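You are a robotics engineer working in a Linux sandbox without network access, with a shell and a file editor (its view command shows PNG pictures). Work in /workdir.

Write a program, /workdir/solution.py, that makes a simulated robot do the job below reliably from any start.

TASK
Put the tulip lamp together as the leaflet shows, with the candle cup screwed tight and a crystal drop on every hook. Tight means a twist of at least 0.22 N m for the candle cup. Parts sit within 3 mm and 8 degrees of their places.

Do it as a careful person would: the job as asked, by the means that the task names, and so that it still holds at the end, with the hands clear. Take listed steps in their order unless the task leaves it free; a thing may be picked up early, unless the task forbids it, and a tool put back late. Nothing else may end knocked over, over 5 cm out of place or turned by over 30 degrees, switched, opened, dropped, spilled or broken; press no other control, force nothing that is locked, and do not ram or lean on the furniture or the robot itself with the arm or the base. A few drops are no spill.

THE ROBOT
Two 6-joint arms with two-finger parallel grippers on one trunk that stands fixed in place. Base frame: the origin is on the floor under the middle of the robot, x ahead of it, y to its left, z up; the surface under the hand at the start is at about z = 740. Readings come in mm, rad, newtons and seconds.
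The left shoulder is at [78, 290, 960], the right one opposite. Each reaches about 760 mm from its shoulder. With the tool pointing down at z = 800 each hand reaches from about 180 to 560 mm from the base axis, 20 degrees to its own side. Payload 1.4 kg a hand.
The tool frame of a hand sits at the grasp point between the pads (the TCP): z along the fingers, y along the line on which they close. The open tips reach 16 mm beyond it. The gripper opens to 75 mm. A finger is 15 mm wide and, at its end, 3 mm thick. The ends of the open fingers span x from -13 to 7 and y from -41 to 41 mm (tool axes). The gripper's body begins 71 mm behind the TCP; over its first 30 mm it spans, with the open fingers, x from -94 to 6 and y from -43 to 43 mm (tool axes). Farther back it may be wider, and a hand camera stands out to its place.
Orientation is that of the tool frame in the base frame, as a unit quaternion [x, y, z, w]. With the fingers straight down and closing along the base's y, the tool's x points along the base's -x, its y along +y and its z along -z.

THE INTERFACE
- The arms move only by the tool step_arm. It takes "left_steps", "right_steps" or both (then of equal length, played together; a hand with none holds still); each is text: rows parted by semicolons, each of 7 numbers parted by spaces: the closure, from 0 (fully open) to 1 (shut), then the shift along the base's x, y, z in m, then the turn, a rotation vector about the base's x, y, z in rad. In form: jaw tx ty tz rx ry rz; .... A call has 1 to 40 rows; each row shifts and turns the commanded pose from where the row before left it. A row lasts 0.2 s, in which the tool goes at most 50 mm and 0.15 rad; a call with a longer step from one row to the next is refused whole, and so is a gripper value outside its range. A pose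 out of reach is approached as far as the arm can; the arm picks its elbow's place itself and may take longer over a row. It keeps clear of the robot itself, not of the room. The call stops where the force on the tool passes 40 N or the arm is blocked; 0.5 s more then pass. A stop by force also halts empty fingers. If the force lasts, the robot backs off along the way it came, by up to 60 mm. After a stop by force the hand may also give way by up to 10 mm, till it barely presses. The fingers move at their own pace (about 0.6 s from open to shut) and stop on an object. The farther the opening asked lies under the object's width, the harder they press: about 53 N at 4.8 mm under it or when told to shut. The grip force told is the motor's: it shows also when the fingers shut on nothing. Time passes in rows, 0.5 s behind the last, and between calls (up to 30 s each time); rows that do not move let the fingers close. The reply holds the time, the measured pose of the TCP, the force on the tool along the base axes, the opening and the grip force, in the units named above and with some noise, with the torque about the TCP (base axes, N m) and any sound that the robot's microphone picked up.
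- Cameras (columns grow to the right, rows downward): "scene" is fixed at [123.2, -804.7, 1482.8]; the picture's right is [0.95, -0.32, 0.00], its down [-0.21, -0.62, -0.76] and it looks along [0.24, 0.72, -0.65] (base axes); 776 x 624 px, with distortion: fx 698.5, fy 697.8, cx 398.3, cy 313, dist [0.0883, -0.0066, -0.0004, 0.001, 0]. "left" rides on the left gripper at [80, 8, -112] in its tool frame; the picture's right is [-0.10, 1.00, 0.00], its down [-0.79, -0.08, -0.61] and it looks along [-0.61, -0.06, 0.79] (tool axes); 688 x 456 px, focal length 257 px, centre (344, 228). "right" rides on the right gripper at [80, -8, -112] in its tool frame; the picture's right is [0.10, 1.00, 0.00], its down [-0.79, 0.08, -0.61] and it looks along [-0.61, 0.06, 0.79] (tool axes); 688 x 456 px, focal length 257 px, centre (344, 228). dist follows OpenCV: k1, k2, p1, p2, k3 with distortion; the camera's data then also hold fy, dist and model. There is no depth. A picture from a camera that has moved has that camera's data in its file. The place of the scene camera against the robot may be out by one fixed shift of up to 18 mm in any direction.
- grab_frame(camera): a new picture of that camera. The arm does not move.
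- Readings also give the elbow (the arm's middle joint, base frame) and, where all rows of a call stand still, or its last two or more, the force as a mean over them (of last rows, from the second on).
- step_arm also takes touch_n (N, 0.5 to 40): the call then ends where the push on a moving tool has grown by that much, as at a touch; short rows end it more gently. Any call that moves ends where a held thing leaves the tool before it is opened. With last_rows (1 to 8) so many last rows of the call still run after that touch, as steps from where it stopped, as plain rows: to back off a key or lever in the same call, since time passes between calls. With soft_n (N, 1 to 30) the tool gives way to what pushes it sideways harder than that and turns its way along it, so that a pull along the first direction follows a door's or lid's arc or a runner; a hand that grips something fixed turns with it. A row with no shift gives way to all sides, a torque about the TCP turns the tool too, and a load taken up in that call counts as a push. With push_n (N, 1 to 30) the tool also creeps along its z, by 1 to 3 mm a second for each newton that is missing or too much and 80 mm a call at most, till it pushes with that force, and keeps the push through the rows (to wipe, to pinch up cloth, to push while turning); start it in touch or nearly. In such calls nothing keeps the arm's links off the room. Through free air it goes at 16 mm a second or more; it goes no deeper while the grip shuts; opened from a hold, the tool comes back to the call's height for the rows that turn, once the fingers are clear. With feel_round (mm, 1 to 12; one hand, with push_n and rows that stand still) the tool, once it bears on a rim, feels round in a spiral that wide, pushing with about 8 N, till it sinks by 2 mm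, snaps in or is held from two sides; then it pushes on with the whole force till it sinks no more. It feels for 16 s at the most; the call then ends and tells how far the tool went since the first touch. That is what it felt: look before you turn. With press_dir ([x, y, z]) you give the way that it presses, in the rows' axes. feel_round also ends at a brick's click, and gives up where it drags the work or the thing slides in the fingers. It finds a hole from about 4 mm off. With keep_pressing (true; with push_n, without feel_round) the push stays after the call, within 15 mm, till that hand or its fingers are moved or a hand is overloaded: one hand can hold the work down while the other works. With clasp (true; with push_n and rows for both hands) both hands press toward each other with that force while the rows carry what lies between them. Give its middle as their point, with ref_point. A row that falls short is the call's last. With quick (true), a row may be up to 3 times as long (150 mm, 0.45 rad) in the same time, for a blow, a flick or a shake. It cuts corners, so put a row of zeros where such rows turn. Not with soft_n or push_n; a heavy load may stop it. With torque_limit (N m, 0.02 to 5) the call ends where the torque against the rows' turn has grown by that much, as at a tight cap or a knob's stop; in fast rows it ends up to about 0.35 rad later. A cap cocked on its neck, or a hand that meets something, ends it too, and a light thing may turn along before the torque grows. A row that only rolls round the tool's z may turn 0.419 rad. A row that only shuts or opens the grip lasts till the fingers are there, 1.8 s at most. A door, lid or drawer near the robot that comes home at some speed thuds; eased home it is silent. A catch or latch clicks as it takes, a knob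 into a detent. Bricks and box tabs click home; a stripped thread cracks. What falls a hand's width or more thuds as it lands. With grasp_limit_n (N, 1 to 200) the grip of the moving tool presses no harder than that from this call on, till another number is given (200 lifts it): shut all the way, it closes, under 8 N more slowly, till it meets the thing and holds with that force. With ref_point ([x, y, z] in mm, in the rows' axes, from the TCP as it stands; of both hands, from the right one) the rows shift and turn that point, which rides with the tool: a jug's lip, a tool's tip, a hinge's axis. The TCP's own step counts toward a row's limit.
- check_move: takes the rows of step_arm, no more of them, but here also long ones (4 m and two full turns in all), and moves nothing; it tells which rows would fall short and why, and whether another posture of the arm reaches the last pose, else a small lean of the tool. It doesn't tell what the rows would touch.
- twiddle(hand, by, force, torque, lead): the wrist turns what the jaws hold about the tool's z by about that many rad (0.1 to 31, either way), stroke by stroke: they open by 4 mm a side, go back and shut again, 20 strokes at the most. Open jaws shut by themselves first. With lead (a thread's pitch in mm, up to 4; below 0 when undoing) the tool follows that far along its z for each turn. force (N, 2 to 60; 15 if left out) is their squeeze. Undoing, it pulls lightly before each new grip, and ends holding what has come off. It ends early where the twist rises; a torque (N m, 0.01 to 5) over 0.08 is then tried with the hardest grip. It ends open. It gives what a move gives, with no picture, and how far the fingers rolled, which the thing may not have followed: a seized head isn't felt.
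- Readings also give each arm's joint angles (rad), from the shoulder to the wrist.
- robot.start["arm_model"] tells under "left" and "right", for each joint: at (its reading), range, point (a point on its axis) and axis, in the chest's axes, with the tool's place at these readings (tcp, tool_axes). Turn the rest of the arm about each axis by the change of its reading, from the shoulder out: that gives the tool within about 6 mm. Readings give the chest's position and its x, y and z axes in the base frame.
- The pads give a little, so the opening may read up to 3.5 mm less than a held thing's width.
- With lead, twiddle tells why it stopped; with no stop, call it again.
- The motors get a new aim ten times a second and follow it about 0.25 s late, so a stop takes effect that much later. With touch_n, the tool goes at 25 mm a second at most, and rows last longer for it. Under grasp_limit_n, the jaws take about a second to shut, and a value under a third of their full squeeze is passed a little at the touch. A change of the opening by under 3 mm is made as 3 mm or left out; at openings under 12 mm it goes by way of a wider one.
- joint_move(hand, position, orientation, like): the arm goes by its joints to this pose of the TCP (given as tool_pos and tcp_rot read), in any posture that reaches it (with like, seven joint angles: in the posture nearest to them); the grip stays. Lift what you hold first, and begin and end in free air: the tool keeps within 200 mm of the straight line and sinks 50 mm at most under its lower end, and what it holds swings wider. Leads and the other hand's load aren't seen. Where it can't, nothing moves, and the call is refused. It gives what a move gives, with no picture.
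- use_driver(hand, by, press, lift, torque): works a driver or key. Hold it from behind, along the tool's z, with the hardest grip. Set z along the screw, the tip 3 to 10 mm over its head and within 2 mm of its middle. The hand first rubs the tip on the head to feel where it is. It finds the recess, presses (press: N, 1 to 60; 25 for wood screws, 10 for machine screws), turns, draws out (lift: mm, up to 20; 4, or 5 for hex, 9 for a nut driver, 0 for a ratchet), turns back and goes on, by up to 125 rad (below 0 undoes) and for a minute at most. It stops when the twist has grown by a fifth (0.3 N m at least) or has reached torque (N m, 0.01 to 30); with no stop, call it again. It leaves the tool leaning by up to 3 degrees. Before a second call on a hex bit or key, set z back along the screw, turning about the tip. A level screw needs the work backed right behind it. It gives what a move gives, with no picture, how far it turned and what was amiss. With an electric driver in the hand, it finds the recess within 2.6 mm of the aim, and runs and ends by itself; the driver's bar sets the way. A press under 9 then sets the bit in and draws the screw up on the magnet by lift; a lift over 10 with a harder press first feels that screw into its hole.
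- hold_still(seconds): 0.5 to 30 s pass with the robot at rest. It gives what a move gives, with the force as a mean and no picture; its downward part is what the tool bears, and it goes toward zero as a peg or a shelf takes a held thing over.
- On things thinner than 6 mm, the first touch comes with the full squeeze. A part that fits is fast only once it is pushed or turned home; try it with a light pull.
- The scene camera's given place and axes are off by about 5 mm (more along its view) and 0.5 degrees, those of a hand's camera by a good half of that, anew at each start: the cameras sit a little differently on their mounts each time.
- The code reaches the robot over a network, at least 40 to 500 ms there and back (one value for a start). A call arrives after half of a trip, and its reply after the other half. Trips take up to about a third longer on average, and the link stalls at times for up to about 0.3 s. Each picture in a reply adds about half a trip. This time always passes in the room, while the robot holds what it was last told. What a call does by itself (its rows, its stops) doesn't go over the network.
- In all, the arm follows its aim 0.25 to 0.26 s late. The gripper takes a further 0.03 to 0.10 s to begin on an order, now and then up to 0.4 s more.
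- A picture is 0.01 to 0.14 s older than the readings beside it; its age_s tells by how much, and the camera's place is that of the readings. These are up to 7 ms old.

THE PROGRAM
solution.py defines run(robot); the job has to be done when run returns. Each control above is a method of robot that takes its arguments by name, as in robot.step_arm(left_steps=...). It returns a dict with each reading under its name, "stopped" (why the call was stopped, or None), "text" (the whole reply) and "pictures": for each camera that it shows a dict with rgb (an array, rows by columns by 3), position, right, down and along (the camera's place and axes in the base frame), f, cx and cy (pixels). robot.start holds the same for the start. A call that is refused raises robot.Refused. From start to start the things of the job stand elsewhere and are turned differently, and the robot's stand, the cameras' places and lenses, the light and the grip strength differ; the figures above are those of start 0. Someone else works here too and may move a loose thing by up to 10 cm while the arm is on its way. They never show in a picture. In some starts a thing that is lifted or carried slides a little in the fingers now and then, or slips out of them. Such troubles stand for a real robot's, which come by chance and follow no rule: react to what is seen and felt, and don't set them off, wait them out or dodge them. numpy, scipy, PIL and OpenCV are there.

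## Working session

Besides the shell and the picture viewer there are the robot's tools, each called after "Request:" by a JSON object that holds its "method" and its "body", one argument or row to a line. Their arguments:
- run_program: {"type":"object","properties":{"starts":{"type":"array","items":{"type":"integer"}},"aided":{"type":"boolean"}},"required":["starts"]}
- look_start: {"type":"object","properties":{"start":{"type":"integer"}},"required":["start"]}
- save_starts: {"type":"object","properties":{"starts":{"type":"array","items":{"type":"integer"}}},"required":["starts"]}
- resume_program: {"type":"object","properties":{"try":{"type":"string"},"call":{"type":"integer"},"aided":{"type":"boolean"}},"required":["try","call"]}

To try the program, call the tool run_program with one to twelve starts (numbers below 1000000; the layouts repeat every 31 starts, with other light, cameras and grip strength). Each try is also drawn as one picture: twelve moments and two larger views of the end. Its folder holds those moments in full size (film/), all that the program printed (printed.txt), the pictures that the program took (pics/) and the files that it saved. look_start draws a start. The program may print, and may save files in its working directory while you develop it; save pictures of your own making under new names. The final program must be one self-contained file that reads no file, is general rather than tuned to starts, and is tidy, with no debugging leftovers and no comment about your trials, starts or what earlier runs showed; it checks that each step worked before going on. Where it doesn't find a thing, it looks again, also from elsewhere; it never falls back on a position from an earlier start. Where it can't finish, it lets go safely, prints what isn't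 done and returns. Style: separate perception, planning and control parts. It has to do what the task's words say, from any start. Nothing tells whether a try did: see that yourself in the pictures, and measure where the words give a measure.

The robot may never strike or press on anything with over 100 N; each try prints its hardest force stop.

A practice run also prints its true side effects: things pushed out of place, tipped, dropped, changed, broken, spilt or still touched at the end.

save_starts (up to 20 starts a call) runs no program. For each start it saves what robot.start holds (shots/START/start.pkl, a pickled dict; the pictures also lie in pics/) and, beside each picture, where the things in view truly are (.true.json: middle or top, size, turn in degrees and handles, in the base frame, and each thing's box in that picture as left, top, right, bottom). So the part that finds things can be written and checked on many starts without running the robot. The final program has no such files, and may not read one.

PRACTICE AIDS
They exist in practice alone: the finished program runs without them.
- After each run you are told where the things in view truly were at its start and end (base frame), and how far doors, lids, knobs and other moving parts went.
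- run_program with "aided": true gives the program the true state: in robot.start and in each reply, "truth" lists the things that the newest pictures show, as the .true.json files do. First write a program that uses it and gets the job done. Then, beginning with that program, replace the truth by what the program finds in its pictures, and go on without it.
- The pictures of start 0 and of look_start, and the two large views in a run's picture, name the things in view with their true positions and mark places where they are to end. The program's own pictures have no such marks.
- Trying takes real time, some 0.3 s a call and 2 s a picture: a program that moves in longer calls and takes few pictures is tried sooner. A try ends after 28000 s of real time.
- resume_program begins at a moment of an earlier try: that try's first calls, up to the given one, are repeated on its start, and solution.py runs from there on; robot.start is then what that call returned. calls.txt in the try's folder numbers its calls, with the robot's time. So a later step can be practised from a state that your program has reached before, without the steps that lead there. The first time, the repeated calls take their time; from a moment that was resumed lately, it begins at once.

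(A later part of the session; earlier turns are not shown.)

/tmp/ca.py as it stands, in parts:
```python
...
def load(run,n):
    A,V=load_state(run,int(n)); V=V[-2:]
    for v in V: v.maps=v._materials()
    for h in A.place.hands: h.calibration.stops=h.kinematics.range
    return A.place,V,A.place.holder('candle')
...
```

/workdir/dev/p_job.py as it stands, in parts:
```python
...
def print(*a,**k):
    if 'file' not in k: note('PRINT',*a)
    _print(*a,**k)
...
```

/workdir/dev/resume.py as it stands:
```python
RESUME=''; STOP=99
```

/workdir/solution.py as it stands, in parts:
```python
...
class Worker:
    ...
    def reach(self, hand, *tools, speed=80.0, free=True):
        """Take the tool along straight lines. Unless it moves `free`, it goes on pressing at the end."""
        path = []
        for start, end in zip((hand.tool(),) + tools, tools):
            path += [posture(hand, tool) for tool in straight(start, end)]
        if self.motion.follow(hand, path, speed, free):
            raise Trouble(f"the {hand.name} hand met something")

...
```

```bash
cd /workdir; cat > /tmp/pj.py <<'E'
import json,numpy as np,glob,sys
for n in (465,469,473,475):
    d=json.load(open(f'runs/051_start346/pics/{n}_left.json'))
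    if n==465: print(d)
    R=np.array([d['right'],d['down'],d['along']]);p=np.array(d['position'])
    for c in ((811,266),(867,292)):
        out=[]
        for z in (740,862):
            v=R@(np.array([*c,z])-p); out.append(np.round([d['cx']+d['f']*v[0]/v[2],d['cy']+d['f']*v[1]/v[2]]))
        print(n,c,out)
E
python3 /tmp/pj.py; sed -n 1,80p src/25_parts.py
```

```text
{'position': [374.2, -2.1, 974.9], 'right': [0.7519, 0.657, 0.0543], 'down': [-0.0913, 0.0221, 0.9956], 'along': [0.653, -0.7535, 0.0767], 'f': 256.6, 'cx': 344.0, 'cy': 228.0, 'age_s': 0.117}
465 (811, 266) [array([2280., -826.]), array([2059., -276.])]
465 (867, 292) [array([2065., -622.]), array([1907., -195.])]
469 (811, 266) [array([280., 135.]), array([376., 154.])]
469 (867, 292) [array([309.,  89.]), array([409.,  94.])]
473 (811, 266) [array([248., 190.]), array([359., 214.])]
473 (867, 292) [array([271., 137.]), array([382., 147.])]
475 (811, 266) [array([219., 202.]), array([340., 232.])]
475 (867, 292) [array([245., 142.]), array([366., 153.])]
FOOT_PROFILE = [(0, 0, RED, 0), (54, 0, RED, 0), (58.3, 4, BRASS, 0), (56.3, 6.9, RED, 1), (44, 13, RED, 0),
                (30, 18, BRASS, 1), (15, 25, BRASS, 0), (3.9, 27, PLAIN, 0), (3.9, 150.3, PLAIN, 0),
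                (2.7, 151.7, PLAIN, 0), (0, 151.7, PLAIN, 0)]
STEM_HALF = [(5.4, 0), (13.6, 0), (13.6, 6.5), (9.8, 13.2), (15.6, 27.5), (18.2, 39)]
STEM_PROFILE = ([(r, z, RED, 0) for r, z in STEM_HALF + [(19, 50)]]
                + [(r, 100 - z, RED, r < 6) for r, z in STEM_HALF[::-1]] + [(5.4, 0, RED, 0)])
DISH_PROFILE = [(4.2, 0, BRASS, 0), (20, 0, BRASS, 0), (38, 3.5, BRASS, 0), (46, 10.3, BRASS, 0), (47.3, 14, BRASS, 0),
                (30, 4, BRASS, 0), (16, 3, BRASS, 0), (16, 10, BRASS, 1), (4.2, 10, BRASS, 1), (4.2, 0, BRASS, 0)]
CUP_PROFILE = [(0, 0, BRASS, 0), (13, 0, BRASS, 0), (13, 18, BRASS, 0), (27.2, 19.2, BRASS, 0),
               (27.5, 36.3, BRASS, 0), (23.5, 35.7, BRASS, 1), (23.5, 23, BRASS, 0), (13.5, 23, BRASS, 0),
               (13.6, 40.4, BRASS, 1), (10.3, 39.9, BRASS, 1), (10.3, 23, BRASS, 0), (0, 23, BRASS, 0)]
CANDLE_PROFILE = [(0, 0, WAX, 0), (10, 0, WAX, 0), (10, 72, WAX, 0), (2.5, 80, WAX, 0), (0, 80, WAX, 0)]
SHADE_PROFILE = [(20, 0, RED, 0), (22, 0, RED, 0), (22, 16.5, RED, 0), (32.4, 30, RED, 0), (39, 45, PLAIN, 0),
                 (40, 57, PLAIN, 0), (38.5, 68, RED, 0), (33.2, 97, RED, 0), (35.5, 108, PLAIN, 0),
                 (43.3, 118.5, BRASS, 1), (45, 119.4, BRASS, 0), (45, 121, BRASS, 0), (43.3, 121.8, BRASS, 0),
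                 (41.2, 120.9, RED, 1), (31, 97.5, RED, 0), (37, 55, RED, 0), (20, 18, RED, 0), (20, 0, RED, 0)]
DROP_PROFILES = [[(0, 0), (8, 12), (8, 44), (2.9, 52)], [(2.9, 52), (5.8, 55.5), (2.4, 60)]]     # prism and bead
# The room that the lamp takes, at any turn, once the drops hang on it.
LAMP_PROFILE = [(0, 0), (58, 0), (58, 8), (19, 25), (19, 62), (66, 62), (70, 141), (28, 144), (28, 180), (0, 180)]
HOOK = np.array([(49.5, 7.5), (58.0, 2.0), (70.0, 10.5)])      # root, valley and tip, as (r, z) of the dish
EYE_HEIGHT, EYE_RADIUS = 66.8, 7.0
EYE_PLAY = 3.3                                                 # how far the eye's middle hangs under a hook's valley
RACK_HEIGHT = 28.0
SHADE_LIP, SHADE_FLARE = (39.0, 115.0), 24 * DEG               # (r, z) of the flared lip, and its lean


def hook_paths(hook):
    return [[level(k * 60 * DEG) * r + UP * z for r, z in hook] for k in range(6)]


def faceted(profile):
    return Block([level(k * 45 * DEG) * r + UP * z for r, z in profile for k in range(8 if r else 1)], GLASS)


def eye_path(height, radius):
    return [[(0, radius * np.sin(a), height + radius * np.cos(a)) for a in (np.arange(9) + 0.5) * 45 * DEG]]


SHAPES = {
    "foot": Shape(Lathe(FOOT_PROFILE)),
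    "stem": Shape(Lathe(STEM_PROFILE)),
    "dish": Shape(Lathe(DISH_PROFILE), Wires(hook_paths(HOOK), 1.2, BRASS)),
    "cup": Shape(Lathe(CUP_PROFILE)),
    "candle": Shape(Lathe(CANDLE_PROFILE)),
    "shade": Shape(Lathe(SHADE_PROFILE)),
    "drop": Shape(*map(faceted, DROP_PROFILES), Wires(eye_path(EYE_HEIGHT, EYE_RADIUS), 1.0, BRASS)),
    "lamp": Shape(Lathe([(r, z, PLAIN, 0) for r, z in LAMP_PROFILE])),
    "rack": Shape(box((-65, -105, 0), (65, 105, RACK_HEIGHT), BEECH)),
    "block": Shape(box((-30, -30, 0), (30, 30, 25), BEECH)),
    "leaflet": Shape(slab([(-96, 4), (-93, 2), (45, 265), (48, 263)], 210, PALE),
                     slab([(-80, 0), (96, 0), (48, 240)], 150, PLAIN), spacing=25.0),
}
RACK_HOLES = [(x, y, 5.0) for x in (-35, 35) for y in (-70, 0, 70)]


MASSES = {"foot": 0.7, "stem": 0.17, "dish": 0.1, "cup": 0.08, "candle": 0.02, "shade": 0.16, "drop": 0.015}    # kg
ROD_TOP = 151.7
SEATS = {"stem": 30.0, "dish": 130.0, "cup": 140.0, "candle": 163.0, "shade": 163.0}     # heights on the foot
# The heights on the foot at which a part's lower end is clear of the lamp, and at which it begins to fit.
TOPS = {"stem": ROD_TOP, "dish": ROD_TOP, "cup": ROD_TOP, "candle": SEATS["cup"] + 40, "shade": SEATS["candle"] + 82}
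ENTRIES = dict(TOPS, shade=SEATS["cup"] + 36)
THREAD_START = 143.5

# The tilts, in degrees, at which a part can come to rest when it has fallen over.
FALLEN = {"stem": [90], "cup": [90, 52, 180], "candle": [90], "shade": [88, 180], "drop": [90]}


def kind_of(name):
    return name.split()[0]


def rest_tilt(name, T):
    """Of the tilts at which a thing can rest, the one nearest to this pose's."""
    return min([0] + FALLEN.get(kind_of(name), []), key=lambda tilt: abs(tilt * DEG - lean(T)))


def resting(kind, tilt):
    """The pose of a thing that rests on the origin, tilted toward x. A drop lies on one of its facets."""
    shape, R = SHAPES[kind], rotation([0, tilt * DEG, 0]) @ rotation(UP * (kind == "drop") * 22.5 * DEG)
    return pose(-(R @ shape.middle) * (1, 1, 0) - (shape.cloud @ R[2]).min() * UP, R) if tilt else np.eye(4)
```

```bash
cd /workdir
cp solution.py keep_051_solution.py; mkdir -p keep; mv keep_051_solution.py keep/; cp -r src keep/src_051; cat mk.sh build.sh; ls dev tools; cat dev/p_job.py; cat dev/replay.py | head -80
```

```text
#!/bin/bash
# [STOP=step] mk.sh [snapshot path under runs/]: dev build
cd /workdir; echo "RESUME='$1'; STOP=${STOP:-99}" > dev/resume.py; ./build.sh dev/harness.py dev/trace.py dev/p_job.py dev/resume.py $EXTRA
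#!/bin/bash
# build.sh [dev files...]: concatenates the sources (and optional dev code) into solution.py
cd /workdir
python3 - "$@" <<'P'
import sys,glob
parts=[open(f).read().strip('\n') for f in sorted(glob.glob('src/*.py'))+sys.argv[1:]]
open('solution.py','w').write('\n\n\n'.join(parts)+'\n')
P
python3 -m py_compile solution.py && rm -rf __pycache__ && wc -l solution.py
dev:
cache_0.pkl
cache_1.pkl
cache_10.pkl
cache_11.pkl
cache_12.pkl
cache_13.pkl
cache_14.pkl
cache_15.pkl
cache_16.pkl
cache_17.pkl
cache_18.pkl
cache_19.pkl
cache_2.pkl
cache_20.pkl
cache_21.pkl
cache_22.pkl
cache_23.pkl
cache_24.pkl
cache_25.pkl
cache_26.pkl
cache_27.pkl
cache_28.pkl
cache_29.pkl
cache_3.pkl
cache_30.pkl
cache_4.pkl
cache_5.pkl
cache_6.pkl
cache_7.pkl
cache_8.pkl
cache_9.pkl
cams.pkl
crop.py
dry.py
falls.py
harness.py
kin.py
off.py
ov.py
p_calib.py
p_closeup.py
p_ctl.py
p_dead.py
p_drop.py
p_fall.py
p_grip.py
p_id.py
p_id2.py
p_id3.py
p_job.py
p_res.py
p_survey.py
probe.py
replay.py
resume.py
rp_hooks.py
rp_hooks2.py
t1.py
t_all.py
t_anew.py
t_beside.py
t_det.py
t_det2.py
t_drop.py
t_dry.py
t_dryfall.py
t_edge.py
t_err.py
t_err2.py
t_f.py
t_f2.py
t_fall.py
t_fit.py
t_gap.py
t_lay.py
t_refine.py
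t_shade_find.py
t_shape.py
t_spot.py
t_spots.py
t_sur.py
t_swing.py
t_top.py
trace.py
x_candle.py

tools:
cmd_drift.py
drift.py
dry
ed.py
endstate
ev
lg
montage.py
stat_bias.py
stat_enter.py
stat_grip.py
stat_hang.py
stat_late.py
stat_mass.py
stat_pick.py
stat_sink.py
stat_thread.py
unused.py
why
_print=print
def print(*a,**k):
    if 'file' not in k: note('PRINT',*a)
    _print(*a,**k)
def run(robot):
    global REC
    first=0
    if RESUME: A=restore(robot,RESUME); first=int(RESUME.split('snap_s')[1].split('_')[0])
    else: REC=robot=Recorder(robot); A=Assembly(robot)
    try:
        for words,step,name in A.steps():
            k=5 if 'screw' in words else 6+len(A.place.carried_by('dish')) if 'drop' in words else [None,'foot','stem','dish','cup',*'1234567','candle','shade'].index(name)
            if k<first: continue
            if k>0 and 'room' not in words: snapshot(A,'s%d'%k)
            if k==STOP: return
            if not A.persist(step,name): print('Not done:',words); break
        else: print('The lamp is together.')
        A.persist(A.leave,None,2)
    except Exception: note(traceback.format_exc()); _print('CRASH')
"replay.py RUN call...: replays a run with its own code; saves (Assembly, last views) after these calls to /tmp/st_RUN_call.pkl"
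import sys,os,glob,pickle,types,cv2,tempfile
run=glob.glob('/workdir/runs/'+sys.argv[1]+'*')[0]; stops=sorted(map(int,sys.argv[2:]))
o={}; exec(open('/workdir/dev/off.py').read(),o); C={n:(name,r) for n,name,_,r in o['load_calls'](run)}
os.chdir(tempfile.mkdtemp()); G={'__name__':'<run_path>'}; exec(compile(open('/workdir/solution.py' if os.environ.get('NEW') else run+'/solution.py').read(),'solution.py','exec'),G)
snaps=sorted((int(f.split('_')[-1][:-4]),f) for f in glob.glob(run+'/snap_*.pkl')); snaps=[x for x in snaps if x[0]<stops[0]]
n0=snaps[-1][0] if snaps else min(C)
if snaps: G['RESUME']=snaps[-1][1].split('/runs/')[1]
STATE={}; VIEWS=[]
class Done(BaseException): pass
class R:
    class Refused(Exception): pass
    n=n0; start=o['with_rgb'](run,0,C[n0][1])
    def __getattr__(s,name):
        def call(**k):
            R.n+=1; assert C[R.n][0]==name,(R.n,name,C[R.n][0]); return o['with_rgb'](run,0,C[R.n][1])
        return call
def dump():
    A=STATE['A']; G['_mod'](); r=A.place.robot; A.place.robot=A.motion.robot=None
    pickle.dump((A,VIEWS[-12:]),open('/tmp/st_%s_%d.pkl'%(sys.argv[1],R.n),'wb')); A.place.robot=A.motion.robot=r
    stops.pop(0)
    if not stops: raise Done
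def view(self,*a,f=G['Workplace'].view,**k):
    v=f(self,*a,**k); VIEWS.append(v); del VIEWS[:-12]
    if R.n>=stops[0]: dump()
    return v
G['Workplace'].view=view
def steps(self,f=G['Assembly'].steps): STATE['A']=self; return f(self)
G['Assembly'].steps=steps; G['snapshot']=lambda *a:None; G['_print']=lambda *a,**k:print(*a,**k) if 'file' in k else None
if 'DROP_P' in G:
    import ast,re
    log=open(run+'/log.txt').read(); plan=ast.literal_eval(re.search(r'FALL PLAN (.*)',log).group(1))
    for m in re.finditer(r'^ *(\d+).*LETTING FALL (\w+)',log,re.M):
        if int(m.group(1))<n0: plan[m.group(2)].pop(0)
    G['_FALLS'].update(plan)
if os.environ.get('PATCH'): exec(open('/workdir/'+os.environ['PATCH']).read(),G)
try: G['run'](R()); print('ended at',R.n,open('log.txt').read()[-20000:])
except Done: print(open('log.txt').read() if os.environ.get('NEW') else 'saved')
```

```bash
cd /workdir; sed -n 345,594p src/50_planning.py
```

```text
        errands, grip = [], hand.held.frame.local()
        for (cost, errand), short in product(self.putting_down(hand.held.name, [hand], True), (0, 8, 16)):
            ways = [way._replace(goal=shifted(way.goal, short * UP)) for way in errand.ways]
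            errands.append((cost + 2 * short, errand._replace(ways=ways)))
        return cheapest(errands, lambda errand: self.put(errand, hand, grip, hand.hold.opening)[0])[1]

    def fetching(self, name, making_way_for=None):
        """The errand that brings a part to where it is best taken anew for the lamp, or None."""
        fallen, holds = rest_tilt(name, self.place.pose(name)) > 0, self.holds_for(name, far=True)

        def surcharge(errand):
            cost, later = self.pick(errand, holds)[0], self.supposing(name, errand.ways[0].goal)
            if cost == np.inf or making_way_for and not later.can_lift(making_way_for):
                return np.inf
            return max(cost + min(later.pick_to_fit(name)[0], 30 if fallen else np.inf) - 9, 0)
        return cheapest(self.putting_down(name, self.place.hands, fallen), surcharge)[1]

    def clearing(self, name):
        """The errand that takes away a loose part which keeps the hands from this one, or None."""
        errands = (self.fetching(other, name) for other in self.place.loose_parts(name)
                   if self.without([other]).can_lift(name))
        return next(filter(None, errands), None)

    def hemmed_in(self, creep):
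        """The last parts that the lamp with its drops would touch or keep the hands from, were it this much nearer."""
        names, foot = [], self.place.pose("foot")
        for name in self.place.loose_parts("stem", "dish", "cup"):
            T = self.place.pose(name)
            toward = (T - foot)[:3, 3] * (1, 1, 0)
            lamp, alone = shifted(foot, creep * unit(toward)), self.without(self.place.loose_parts(name))
            if np.linalg.norm(toward) < 220 and (gap((SHAPES[name], T), (SHAPES["lamp"], lamp)) < 3
                                                 or not alone.supposing("lamp", lamp).can_lift(name)):
                names.append(name)
        return names

    def rise_to_clear(self, name):
        """How far to lift a part so that it is free of the table, the rack or the lamp."""
        T = self.place.pose(name)
        offset = (T - self.place.pose("foot"))[:3, 3]
        if name in TOPS and np.hypot(*offset[:2]) < 25:
            return max(TOPS[name] + 18 - offset[2], 1)
        wanted = 47 if lean(T) > 1 else 32
        return np.clip(wanted + 5 - height_over_table((self.place.things[name].shape, T)), 1, wanted)

    def way_out(self, name):
        """The poses through which a held part gets free of the hook, or of whatever else it is at."""
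        place, T = self.place, self.place.pose(name)
        if kind_of(name) == "drop":
            hook = place.hook(place.hook_near(T))
            eye = apply(inverse(hook) @ T, EYE_HEIGHT * UP)[::2]
            if np.linalg.norm(eye - HOOK[1]) < 20:
                along = [HOOK[1]] * bool(eye[0] < HOOK[1, 0] + 3) + [HOOK[2] + (2, 1)]
                points = along if place.is_threaded(name) else [(HOOK[2, 0] + 12, eye[1])]
                return [at_hook(hook, (inverse(hook) @ T)[:3, :3], point) for point in points + [HOOK[2] + (22, 1)]]
        return [shifted(T, self.rise_to_clear(name) * UP)]

    # ---- taking and putting

    def holds_for(self, name, far=False):
        kind, fallen = kind_of(name), rest_tilt(name, self.place.pose(name))
        return fallen_holds_of(kind) if fallen else holds_of(kind) + far_holds_of(kind) * far

    def pick(self, errand, holds=None):
        """The best way to take a part for an errand, with its cost."""
        place, name, T = self.place, errand.name, self.place.pose(errand.name)
        candidates, later, grazed = [], {}, ["table"] + ["rack"] * (rest_tilt(name, T) > 0)
        for hand, hold in product(place.hands, holds or self.holds_for(name)):
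            step = 180 if kind_of(name) == "drop" else 60 if hold.width < 3 else 10
            for turn in range(0, 360, step):
                tool = upright(0, 0, turn * DEG, 0) @ hold.tool
                candidates.append((strain(hand, hand.posture_for(T @ tool)) + hold.cost, Pick(hand, hold, tool)))

        def surcharge(pick):
            hand, hold, tool = pick.hand, pick.hold, T @ pick.tool
            if later.get((hand, id(hold))) == np.inf:
                return np.inf
            clearance = Clearance(place, hand, hold.opening, felt=[name], grazed=grazed)
            postures = [hand.posture_for(each) for each in (tool, drawn_back(hand, tool, 25), drawn_back(hand, tool))]
            if min(hand.kinematics.slack(q) for q in postures + [hand.posture_for(shifted(tool, 30 * UP))]) < 0.03:
                return np.inf
            cost = crowding(clearance.least(postures, 3)) + self.drawbacks(name, hand, tool)
            if cost < np.inf and errand.ways and (hand, id(hold)) not in later:
                later[hand, id(hold)] = self.put(errand, hand, hold.scoop @ inverse(hold.tool), hold.opening)[0] - 0.3
            return cost + later.get((hand, id(hold)), 0)
        return cheapest(candidates, surcharge)

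    def drawbacks(self, name, hand, tool):
        """The cost of the trunk hiding a part from the hand that nears it, and of like approaches having failed."""
        points = apply(self.place.pose(name), self.place.things[name].shape.cloud[::7])
        eyes = [apply(each, CAMERA_PLACE) for each in (tool, backed_off(tool))]
        hidden = max(share_hidden(eye, points, TRUNK_SCREENS[:1]) for eye in eyes)
        failures = [difference(tool, failed) for whose, failed in self.place.failed_approaches if whose is hand]
        return 6 * hidden + 2.5 * sum(np.linalg.norm(d[:3]) < 25 and np.linalg.norm(d[3:]) < 25 * DEG for d in failures)

    def put(self, errand, hand, grip, opening):
        """The best way for a part that has the pose `grip` in the hand, with its cost."""
        load, back = (self.place.things[errand.name].shape, grip), inverse(grip)
        clearance = Clearance(self.place, hand, opening, load, met=errand.met, grazed=["table"], absent=[errand.name])

        def postures(way):
            return [hand.posture_for(T @ back) for T in (way.goal, way.start)]
        ahead = [way for way in errand.ways if (way.goal - way.start)[:3, 3] @ (way.goal @ back)[:3, 2] > 0
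                 and strain(hand, hand.posture_for(way.goal @ back)) < np.inf]
        return cheapest([(way.cost + max(strain(hand, q) for q in postures(way)), way) for way in ahead],
                        lambda way: crowding(clearance.least(postures(way), 2), 2))

    def turning(self, wanted):
        """A hand and hold that turn the cup clockwise, with the turn to begin at and the longest stroke."""
        T, step = self.place.pose("cup"), 10 * DEG
        candidates = []
        for hand, hold in product(self.place.hands, holds_of("cup")):
            postures = [hand.posture_for(on_cup(T, hold, k * step)) for k in range(36)]
            run = longest_run([strain(hand, q) < 2.2 for q in postures])
            if len(run) > 3:
                candidates.append((hold.cost + max(wanted / step / len(run), 1), (hand, hold, postures, run)))

        def surcharge(candidate):
            hand, hold, postures, run = candidate
            clearance = Clearance(self.place, hand, hold.opening, felt=["cup"])
            before, run[:] = len(run), longest_run([k in run and clearance(postures[k], 6) >= 6 for k in range(36)])
            return max(wanted / step / len(run), 1) - max(wanted / step / before, 1) if len(run) > 3 else np.inf
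        best = cheapest(candidates, surcharge)[1]
        if best is None:
            return None
        hand, hold, _, run = best
        stroke = min(wanted, (len(run) - 1) * step)
        return hand, hold, run[0] * step + ((len(run) - 1) * step + stroke) / 2, stroke

    def without(self, names):
        """A planner for the workplace as it would be without these things."""
        place = self.place.imagined()
        for name in names:
            del place.things[name]
        return Planner(place)

    def bare(self):
        return self.without(self.place.carried_by("dish"))

    def can_lift(self, name):
        return self.pick(Errand(name, [], ()), self.holds_for(name, far=True))[1] is not None

    def pick_to_fit(self, name):
        """The best way to take a part for the lamp, with its cost, were the lamp turned to suit."""
        if kind_of(name) != "drop":
            return self.pick(self.onto_lamp(name))
        return self.bare().pick(self.onto_hook(name, [self.place.hook(0, turn * DEG) for turn in range(0, 360, 20)]))

    def next_drop(self):
        """Of the drops that don't hang yet, the nearest one that can be taken, else the nearest, with the cost."""
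        names = sorted(self.place.unhung(), key=lambda name: self.place.pose(name)[0, 3])
        costs = ((name, self.pick_to_fit(name)[0]) for name in names)
        return next((each for each in costs if each[1] < np.inf), (names[0], np.inf))

    def turn_for(self, name):
        """How far to turn the lamp clockwise, so that a free hook suits the way in which a drop can be taken."""
        place, pick, bare, step = self.place, self.pick_to_fit(name)[1], self.bare(), 10 * DEG
        costs = np.array([bare.put(self.onto_hook(name, [place.hook(0, k * step)]), pick.hand, inverse(pick.hold.tool),
                                   pick.hold.opening)[0] for k in range(36)])
        ease = np.maximum(costs.min() + 1.0 - costs, 0) ** 0.5
        gains = [sum(ease[(6 * number - k) % 36] for number in place.free_hooks()) for k in range(36)]
        return 0.0 if gains[0] > 0.4 else (2 + np.argmax((gains - np.arange(36) / 30)[2:])) * step

    def viewpoint(self, hand, points, beside, keep_off=(), across=None, slope=0.0):
        """A posture from which a hand's camera sees these points well, down by `slope` and across a line of sight."""
        place, target = self.place, np.mean(points, axis=0)
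        mount = hand.calibration.mount.local()
        clearance = Clearance(place, hand, hand.opening, load_of(hand), other_arm=beside + list(keep_off))
        screens = list(clearance.things.values()) + beside + TRUNK_SCREENS
        eyes = [target + distance * (np.cos(rise) * level(azimuth) + np.sin(rise) * UP) for distance in (170, 220, 290)
                for rise in slope + np.array([8, 22, 40]) * DEG for azimuth in np.arange(0, 360, 15) * DEG]
        tools = [pose(eye, tool_axes(heading(target - eye) + aside * DEG, tilt * DEG)) @ pose(-mount[:3, 3])
                 for eye in eyes if np.hypot(*(eye - hand.base())[:2]) < 520
                 for aside, tilt in product((-32, 0, 32), (10, 30, 50, 70))]

        def cost_of(tool):
            camera = tool @ mount
            local = apply(inverse(camera), points)
            slopes = np.abs(local[:, :2]) / np.maximum(local[:, 2:], 1)
            if (slopes > (1.1, 0.75)).any():
                return np.inf
            sight = target - camera[:3, 3]
            alike = 0 if across is None else (unit(sight * (1, 1, 0)) @ unit(across * (1, 1, 0))) ** 2
            steepness = unit(sight)[2] + 1.5 * slope
            return np.linalg.norm(sight) / 100 + 3 * alike + 1.5 * steepness ** 2 + 0.5 * slopes.max()
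        options = [(cost_of(tool), tool) for tool in tools]
        options = [(cost, hand.posture_for(tool)) for cost, tool in options if cost < np.inf]
        candidates = [(cost + strain(hand, q), q) for cost, q in options] + [(cost_of(hand.tool()) - 0.6, hand.q)]

        def surcharge(q):
            tool = hand.tool_at(q)
            eye, own = apply(tool, mount[:3, 3]), [(finger_shape(round(hand.opening), 3), tool), (PALM, tool)]
            flanks = np.vstack([points + width * unit(np.cross(target - eye, UP)) for width in (-32, 32)])
            hidden = share_hidden(eye, points + 22 * unit(eye - points), screens + own)
            if hidden > 0.7:
                return np.inf
            return 5 * hidden + 4 * share_hidden(eye, flanks, own) + crowding(clearance(q, 14), 14)
        return cheapest([each for each in candidates if each[0] < np.inf], surcharge)[1]

    # ---- places on the table

    def free_spots(self, name):
        """Places on the table with room for a thing, the room that each has, and how far it is from each arm."""
        place, grid = self.place, Grid((260, -420), (620, 421), 15.0)
        cloud = place.things[name].shape.cloud
        radius, room = np.hypot(*cloud[:, :2].T).max(), np.full(len(grid.points), 150.0)
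        for other, body in place.things.items():
            if other not in place.family(name) and all(body is not hand.held for hand in place.hands):
                local = inverse(body.frame.world())
                for z in (5, 35, 110):
                    room = np.minimum(room, body.shape.distance(apply(local, grid.points + z * UP), 150))
        if name in ("candle", "shade"):
            room = np.minimum(room, np.hypot(*(grid.points - place.pose("foot")[:3, 3])[:, :2].T) - HOOK[2, 0] - CREEP)
        good = (room > radius + 8) & (place.table.margin(grid.points) > min(radius, 60) + 12)
        spots = grid.points[good]
        return spots, room[good], np.array([np.hypot(*(spots - hand.base())[:, :2].T) for hand in place.hands])

    def supposing(self, name, T):
        """A planner for the workplace as it would be with a thing resting there."""
        place = self.place.imagined()
        place.attach(name, None, T, loose(0, 0))
        return Planner(place)

    def lamp_spot(self):
        """Where to build: within one hand's reach from above and the other's from the side, with room."""
        spots, room, reaches = self.free_spots("foot")
        near, far = np.sort(reaches, axis=0)
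        rack = self.place.pose("rack")[:3, 3]
        from_drops_arm = reaches[np.argmin([np.linalg.norm(hand.base() - rack) for hand in self.place.hands])]
        costs = (np.maximum(near - 385, 0) / 50 + np.maximum(near - 480, 0) / 10 + np.maximum(300 - near, 0) / 40
                 + np.maximum(far - 540, 0) / 50 + np.maximum(450 - from_drops_arm, 0) / 15
                 + crampedness(room) + np.maximum(90 - room, 0) / 5)

        def surcharge(spot):
            moving = self.pick(self.onto_table("foot", spot))[0]
            return np.inf if moving == np.inf else self.supposing("foot", upright(*spot[:2])).hindrance()
        return cheapest(spaced(spots, costs, 10), surcharge)[1]

    def hindrance(self):
        """Build the lamp in thought, and add up the costs of the steps that aren't easy."""
        place, total = self.place, 0.0
        for name in ("stem", "dish", "cup", "candle", "shade"):
            cost = self.pick_to_fit(name)[0]
            blocked = cost == np.inf and not self.without(place.loose_parts(name)).can_lift(name)
            total += np.clip(cost - 4, 0, 6) + 20 * blocked
            place.attach(name, place.things["foot"].frame, pose(SEATS[name] * UP), loose(0, 0))
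            if name == "cup":
                total += 20 * (self.turning(210 * DEG) is None)
                total += np.clip(self.next_drop()[1] - 6, 0, 12)
                total += 5 * len(self.hemmed_in(CREEP))
        return total
```

```bash
cd /workdir; ./mk.sh; cat tools/lg; cat dev/ov.py | head -30
```

```text
3087 solution.py
#!/bin/bash
# lg run tail [extra grep -v patterns]
r=$1; n=$2; shift 2; a=(); for p in "$@"; do a+=(-e "$p"); done
grep -v -e nudge -e jaws -e " search " -e '^    [ ~^]*[~^]' -e 'in g$' -e 'try: r=f' "${a[@]}" /workdir/runs/$r*/log.txt | sed "s/| drop . eye r5[78].*//; s/ bias.*F\[/ F[/" | tail -$n | cut -c1-${W:-190}
"ov.py run zoom cols call[,thing,radius][,raw]... -> view/m.png with the fitted outlines"
exec(open('/workdir/dev/off.py').read())
run=glob.glob('/workdir/runs/'+sys.argv[1]+'*')[0]; C={n:r for n,_,_,r in load_calls(run)}; ims=[]; z=float(sys.argv[2]); O={}
with open(run+'/overlays.pkl','rb') as f:
    while True:
        try: O.update({c:(p,m) for c,p,m in pickle.load(f)})
        except Exception: break
for a in sys.argv[4:]:
    n,*box=a.split(','); n=int(n); c,p=next(iter(C[n]['pictures'].items())); im=np.clip(cv2.imread(p['file'])*1.3,0,255).astype(np.uint8)
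    im=cv2.resize(im,None,fx=z,fy=z,interpolation=cv2.INTER_CUBIC)
    if n in O and 'raw' not in box:
        for name,px,ok in O[n][0]:
            for q,g in zip((px+.5)*z-.5,ok): cv2.circle(im,(int(round(q[0])),int(round(q[1]))),int(z>2.5),(0,255,0) if g else (255,80,0),-1)
    if box and box[0]!='raw':
        x,y=(O[n][1][box[0].replace('_',' ')]+.5)*z; r=int(int(box[1])*z); im=cv2.getRectSubPix(im,(2*r,2*r),(float(x),float(y)))
    im=np.ascontiguousarray(im[::-1,::-1] if c!='scene' else im); cv2.putText(im,f'{n}{c[0]}',(4,16),0,.5,(0,255,255)); ims.append(im)
cv2.imwrite('/workdir/view/m.png',montage(ims,int(sys.argv[3]),1))
```

Request:
{"method": "run_program", "body": {
  "starts": [346],
  "aided": true
}}

```text
start 346: the program ran to its end; ended at 1432 s after 636 calls; force stops 0; side effects: none; picture: runs/052_start346/film.png
truly, at the start (base frame, mm): lamp foot middle [654.0, 14.0, 816.0], turned -11.0 degrees; lamp stem middle [467.0, 322.0, 790.0], turned 135.0 degrees; drip dish middle [491.0, 148.0, 747.0], turned -1.0 degrees; crystal drop middle [473.0, -238.0, 782.0], turned -6.0 degrees; crystal drop middle [465.0, -308.0, 782.0], turned -6.0 degrees; crystal drop middle [457.0, -377.0, 782.0], turned -6.0 degrees; crystal drop middle [542.0, -246.0, 782.0], turned -6.0 degrees; crystal drop middle [535.0, -315.0, 782.0], turned -6.0 degrees; crystal drop middle [527.0, -385.0, 782.0], turned -6.0 degrees; stub candle middle [659.0, 202.0, 780.0], turned 6.0 degrees; tulip shade middle [811.0, 266.0, 801.0], turned 31.0 degrees; candle cup middle [462.0, -10.0, 760.0], turned 3.0 degrees; prism rack middle [500.0, -311.0, 754.0], turned -96.0 degrees
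truly, at the end (base frame, mm): lamp foot middle [493.0, -123.0, 816.0], turned 15.0 degrees; lamp stem middle [493.0, -124.0, 820.0], turned 106.0 degrees; drip dish middle [492.0, -123.0, 877.0], turned -13.0 degrees; crystal drop middle [475.0, -68.0, 839.0], turned -71.0 degrees; crystal drop middle [509.0, -179.0, 839.0], turned 110.0 degrees; crystal drop middle [549.0, -136.0, 839.0], turned 169.0 degrees; crystal drop middle [436.0, -110.0, 839.0], turned -14.0 degrees; crystal drop middle [453.0, -166.0, 839.0], turned 47.0 degrees; crystal drop middle [532.0, -81.0, 839.0], turned -130.0 degrees; stub candle middle [493.0, -124.0, 943.0], turned -38.0 degrees; tulip shade middle [1034.0, 230.0, 779.0], turned 98.0 degrees; candle cup middle [493.0, -123.0, 900.0], turned 22.0 degrees; prism rack middle [499.0, -311.0, 754.0], turned -96.0 degrees; candle block middle [560.0, 340.0, 752.0], turned -90.0 degrees
Trouble: the candle doesn't sit in its place
Trouble: the shade is out of reach
Trouble: the shade is out of reach
Trouble: the fingers missed the shade
Trouble: the shade is out of reach
Trouble: the shade is out of reach
Trouble: the shade is out of reach
Trouble: the shade is out of reach
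Trouble: the shade is out of reach
Not done: put the shade in
```

```bash
cd /workdir; ls runs/052_start346/*.pkl; grep -n "PRINT\|snap" runs/052_start346/log.txt | cut -c1-150; W=220 tools/lg 052 150 | head -150
```

```text
runs/052_start346/calls.pkl
runs/052_start346/overlays.pkl
runs/052_start346/snap_s10_302.pkl
runs/052_start346/snap_s11_341.pkl
runs/052_start346/snap_s12_368.pkl
runs/052_start346/snap_s13_415.pkl
runs/052_start346/snap_s1_23.pkl
runs/052_start346/snap_s2_41.pkl
runs/052_start346/snap_s3_69.pkl
runs/052_start346/snap_s4_98.pkl
runs/052_start346/snap_s5_129.pkl
runs/052_start346/snap_s6_181.pkl
runs/052_start346/snap_s7_207.pkl
runs/052_start346/snap_s8_233.pkl
runs/052_start346/snap_s9_274.pkl
513: 405   932s  283c PRINT Trouble: the candle doesn't sit in its place
542: 419   963s  298c PRINT Trouble: the shade is out of reach
563: 430   981s  309c PRINT Trouble: the shade is out of reach
599: 450  1034s  322c PRINT Trouble: the fingers missed the shade
652: 498  1131s  355c PRINT Trouble: the shade is out of reach
688: 527  1194s  376c PRINT Trouble: the shade is out of reach
724: 556  1256s  396c PRINT Trouble: the shade is out of reach
774: 603  1352s  425c PRINT Trouble: the shade is out of reach
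810: 632  1415s  447c PRINT Trouble: the shade is out of reach
811: 632  1415s  447c PRINT Not done: put the shade in
 498  1131s  354c  bring shade
 498  1131s  354c   make_handy shade
 498  1131s  355c    !! make_handy the shade is out of reach
 498  1131s  355c   !! bring the shade is out of reach
 498  1131s  355c  !! fit the shade is out of reach
 498  1131s  355c PRINT Trouble: the shade is out of reach
 498  1131s  355c recover shade
 498  1131s  355c  back_out
 500  1141s  355c  seek shade
 500  1141s  355c   park L
 501  1145s  355c    follow L miss[-0.8 -0.  -1.1] q[-2 -2  6 -2 -1 -4] F[ 0 -1  0] 
 501  1145s  355c   park R
 502  1149s  355c    follow R miss[-1.3  0.8 -0.7] q[-2 -3  5  0 -3  6] F[0 0 0] 
 505  1149s  356c   relocate shade False [972. 230. 781.]
 505  1149s  356c   views_from [..4]
 505  1149s  356c    park R
 506  1154s  356c    follow L miss[ 0.2 -1.   1.3] q[ 2 -1 -4  1 -2  1] F[-1  1 -1] 
 508  1157s  357c    follow L miss[0.9 0.2 0.2] q[ 1  3 -5  1  1 -3] F[-1 -1 -1] 
 510  1160s  357c    follow L miss[-0.5 -0.5  2. ] q[ 2 -3 -5  5  2  7] F[0 1 0] 
 512  1162s  357c    follow L miss[ 0.6  0.6 -1. ] q[-2  3  1 -3 -1 -4] F[0 0 0] 
 513  1162s  357c    park L
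 514  1166s  357c    follow R miss[0.3 0.4 2.5] q[  1   7 -17  14   0   1] F[ 1  0 -1] 
 516  1168s  357c    follow R miss[ 1.3 -1.6  0.3] q[-2  5 -7  2  4 -6] F[-1  0  0] 
 518  1171s  357c    follow R miss[-1.5 -0.2 -0.9] q[-3  0  3  4 -2  5] F[ 0 -1  0] 
 520  1174s  357c    follow R miss[-0.2 -0.4 -0.1] q[ 0 -6  5 -5  1 -4] F[-1  1  0] 
 522  1174s  364c   relocate shade True [970. 223. 784.]
 522  1174s  367c  seek foot
 523  1189s  367c   follow L miss[-1.8  0.2 -3.2] q[  2  -5  22 -19   1   3] F[ 0  0 -1] 
 524  1194s  368c   follow R miss[ 1.2  0.5 -0.8] q[ 0  1  2 -8 -1  1] F[-1  0  0] 
 527  1194s  374c   relocate foot True [ 491. -119.  740.]
 527  1194s  375c fit shade
 527  1194s  375c  bring shade
 527  1194s  375c   make_handy shade
 527  1194s  376c    !! make_handy the shade is out of reach
 527  1194s  376c   !! bring the shade is out of reach
 527  1194s  376c  !! fit the shade is out of reach
 527  1194s  376c PRINT Trouble: the shade is out of reach
 527  1194s  376c recover shade
 527  1194s  376c  back_out
 529  1204s  376c  seek shade
 529  1204s  376c   park L
 530  1208s  376c    follow L miss[-2.6  0.5  0.5] q[-7 -6  3  5 -2 -7] F[1 0 1] 
 530  1208s  376c   park R
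 531  1212s  376c    follow R miss[-1.3  0.6 -1.2] q[-1 -2  7 -1  1  7] F[-1  0 -1] 
 534  1212s  378c   relocate shade False [971. 223. 783.]
 534  1212s  378c   views_from [..4]
 534  1212s  378c    park R
 535  1217s  378c    follow L miss[-0.3 -0.6  1.7] q[ 1 -1 -6  4 -2  3] F[-1  1 -2] 
 537  1220s  378c    follow L miss[ 1.5  0.1 -0.3] q[ 1  3 -2 -4  1 -1] F[-2 -1 -1] 
 539  1222s  378c    follow L miss[-1.   0.8  0.6] q[-2 -3  0  3  3  7] F[1 0 0] 
 541  1225s  378c    follow L miss[-0.   1.  -0.7] q[ -3   3   0  -1  -1 -10] F[-1  0  0] 
 542  1225s  378c    park L
 543  1228s  378c    follow R miss[ 0.8 -0.2  1. ] q[-3  1 -5  2 -2 -4] F[ 0  0 -1] 
 545  1231s  378c    follow R miss[-0.7 -0.1 -0.7] q[ 1 -5  9 -5  1 -5] F[-1  0  0] 
 547  1234s  378c    follow R miss[-0.8 -0.2 -0.4] q[1 2 0 4 4 4] F[ 0 -1  0] 
 549  1237s  378c    follow R miss[-0.6 -1.4  0.9] q[ -6  -3  -1   1   0 -10] F[0 1 0] 
 551  1237s  385c   relocate shade True [971. 226. 782.]
 551  1237s  388c  seek foot
 552  1251s  388c   follow L miss[-1.7 -3.1 -1.2] q[ 7  2  1 -3  1  6] F[-1  0 -1] 
 553  1256s  389c   follow R miss[-0.4  0.4 -0.5] q[-1 -5  9 -8 -4 -3] F[0 0 0] 
 556  1256s  395c   relocate foot True [ 491. -119.  740.]
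 556  1256s  396c fit shade
 556  1256s  396c  bring shade
 556  1256s  396c   make_handy shade
 556  1256s  396c    !! make_handy the shade is out of reach
 556  1256s  396c   !! bring the shade is out of reach
 556  1256s  396c  !! fit the shade is out of reach
 556  1256s  396c PRINT Trouble: the shade is out of reach
 556  1256s  396c recover shade
 556  1256s  396c  back_out
 558  1266s  396c  seek shade
 558  1266s  396c   park L
 559  1270s  397c    follow L miss[-1.7  0.9  0.7] q[-7 -1 -1  6 -1 -7] F[0 0 0] 
 559  1270s  397c   park R
 560  1274s  397c    follow R miss[-0.4  1.3  0.2] q[ 2  1 -1  5 -2  8] F[ 0 -1  1] 
 563  1274s  398c   relocate shade False [971. 226. 783.]
 563  1274s  398c   views_from [..4]
 563  1274s  398c    park R
 564  1279s  398c    follow L miss[-1.8 -2.6 -0. ] q[ 9  1 -1  2 -2  9] F[ 0  0 -1] 
 566  1282s  398c    follow L miss[-0.5  0.5 -1.7] q[ -1  -8  17 -15  -1  -2] F[0 0 0] 
 568  1284s  398c    follow L miss[-1.2  0.1 -0.8] q[1 1 2 4 4 6] F[0 1 0] 
 570  1287s  398c    follow L miss[-1.4  0.8 -0.4] q[ -6  -7   7  -3  -2 -10] F[1 0 0] 
 571  1287s  399c    park L
 572  1290s  399c    follow R miss[ 0.  -0.   1.7] q[  1   3 -10   9   2  -1] F[-1 -1 -1] 
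 574  1293s  399c    follow R miss[ 0.8 -0.1 -0.1] q[ 2  0  1 -4  5  0] F[-1  0 -1] 
 576  1296s  399c    follow R miss[-0.2 -0.5 -2.1] q[-3  5  3  0 -1  3] F[0 0 0] 
 578  1299s  399c    follow R miss[-1.   0.6 -0.5] q[ 3 -5  6 -2  3 -1] F[0 0 0] 
 580  1299s  406c   relocate shade False [971. 226. 783.]
 580  1299s  406c   views_from [..4]
 580  1299s  406c    park R
 581  1310s  406c    follow L miss[ 0.1 -1.7 -0.4] q[ 7  4 -4  1  9  4] F[-2  0 -1] 
 583  1313s  406c    follow L miss[ 0.3  1.  -2. ] q[-1  4  1  0  5  4] F[-3  0 -3] 
 585  1316s  406c    follow L miss[-1.3 -0.7  1.1] q[ 0 -4  0  5 -1 -4] F[-1  0 -2] 
 587  1319s  406c    follow L miss[-0.9 -0.8 -1. ] q[ 4 -5  8 -6  0  2] F[ 0  0 -1] 
 588  1319s  406c    park L
 589  1322s  406c     follow L miss[0.6 1.5 0.3] q[-7  6 -6  2 -3 -4] F[1 0 1] 
 590  1325s  407c    follow R miss[0.3 0.5 1.1] q[ 0  4 -9  6 -3  1] F[ 1 -1  1] 
 592  1328s  407c    follow R miss[ 1.1 -0.6  1.4] q[  0   9 -20  12   3   1] F[0 0 1] 
 594  1331s  407c    follow R miss[-1.3  0.5  1.2] q[-1 -8  5  0 -2 -4] F[ 0 -1 -2] 
 596  1334s  407c    follow R miss[-0.7  1.4 -0.3] q[ 5 -5  6 -5 -2  4] F[0 0 0] 
 598  1334s  413c   relocate shade True [971. 229. 781.]
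 598  1334s  416c  seek foot
 599  1347s  416c   follow L miss[ 0.3 -1.5  0.5] q[ 2  2 -4  0  1  3] F[1 0 0] 
 600  1352s  417c   follow R miss[ 1.2  0.3 -1.1] q[ -3  -4  10 -16  -6  -6] F[-1  0 -1] 
 603  1352s  423c   relocate foot True [ 491. -120.  740.]
 603  1352s  425c fit shade
 603  1352s  425c  bring shade
 603  1352s  425c   make_handy shade
 603  1352s  425c    !! make_handy the shade is out of reach
 603  1352s  425c   !! bring the shade is out of reach
 603  1352s  425c  !! fit the shade is out of reach
 603  1352s  425c PRINT Trouble: the shade is out of reach
 603  1352s  425c recover shade
 603  1352s  425c  back_out
 605  1362s  425c  seek shade
 605  1362s  425c   park L
 606  1366s  425c    follow L miss[-0.9  1.6  0.6] q[ -7   1  -3   5  -1 -11] F[0 0 0] 
 606  1366s  425c   park R
 607  1370s  425c    follow R miss[-1.   0.2 -0.7] q[-3 -2  5 -1 -2  4] F[0 0 0] 
 610  1370s  427c   relocate shade False [972. 230. 781.]
 610  1370s  427c   views_from [..4]
 610  1370s  427c    park R
 611  1375s  427c    follow L miss[ 0.3 -3.6  0.7] q[ 9  4 -7 -1  0 11] F[-1  0  0] 
 613  1378s  427c    follow L miss[-1.3  1.1 -1.7] q[ -2  -8  18 -12   2  -1] F[1 1 0] 
 615  1381s  427c    follow L miss[-1.8 -0.2  1.2] q[ 0 -3 -2  9  2  6] F[0 0 0] 
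 617  1384s  427c    follow L miss[-0.7  0.9  0.5] q[ -5   1  -3   5  -2 -11] F[ 1 -1  0] 
 618  1384s  427c    park L
 619  1387s  427c    follow R miss[ 0.3  0.8 -0.2] q[ 3 -1  1 -4  2  3] F[ 1 -1  0] 
 621  1390s  427c    follow R miss[ 0.6 -0.8 -0.2] q[ 1  0  0 -3  6  1] F[0 0 0] 
 623  1392s  427c    follow R miss[-0.9  0.9 -0.1] q[ 2  5 -5 10  0  4] F[0 0 0] 
 625  1395s  428c    follow R miss[-0.3 -0.2  0.5] q[-2 -2  0  1  0  1] F[ 0  1 -1] 
 627  1395s  435c   relocate shade True [971. 229. 781.]
 627  1395s  438c  seek foot
 628  1411s  438c   follow L miss[ 1.  -2.  -2.8] q[-1 10 -3 -8 -5  4] F[0 0 0] 
 629  1415s  439c   follow R miss[ 0.9 -0.8 -0.2] q[-1  2 -3 -1  2  1] F[ 0 -1  0] 
 632  1415s  445c   relocate foot True [ 492. -119.  740.]
 632  1415s  446c fit shade
 632  1415s  446c  bring shade
 632  1415s  446c   make_handy shade
 632  1415s  447c    !! make_handy the shade is out of reach
 632  1415s  447c   !! bring the shade is out of reach
 632  1415s  447c  !! fit the shade is out of reach
 632  1415s  447c PRINT Trouble: the shade is out of reach
 632  1415s  447c PRINT Not done: put the shade in
 632  1415s  447c leave
 632  1415s  447c  back_out
 634  1425s  447c  park L
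 635  1429s  447c   follow L miss[-0.4  0.6  0.8] q[-2  1 -4  5  0 -6] F[1 0 0] 
 635  1429s  447c  park R
 636  1432s  447c   follow R miss[ 1.1  1.  -1.4] q[ 3  1  5 -7 -3  5] F[-1  0  0] 
```

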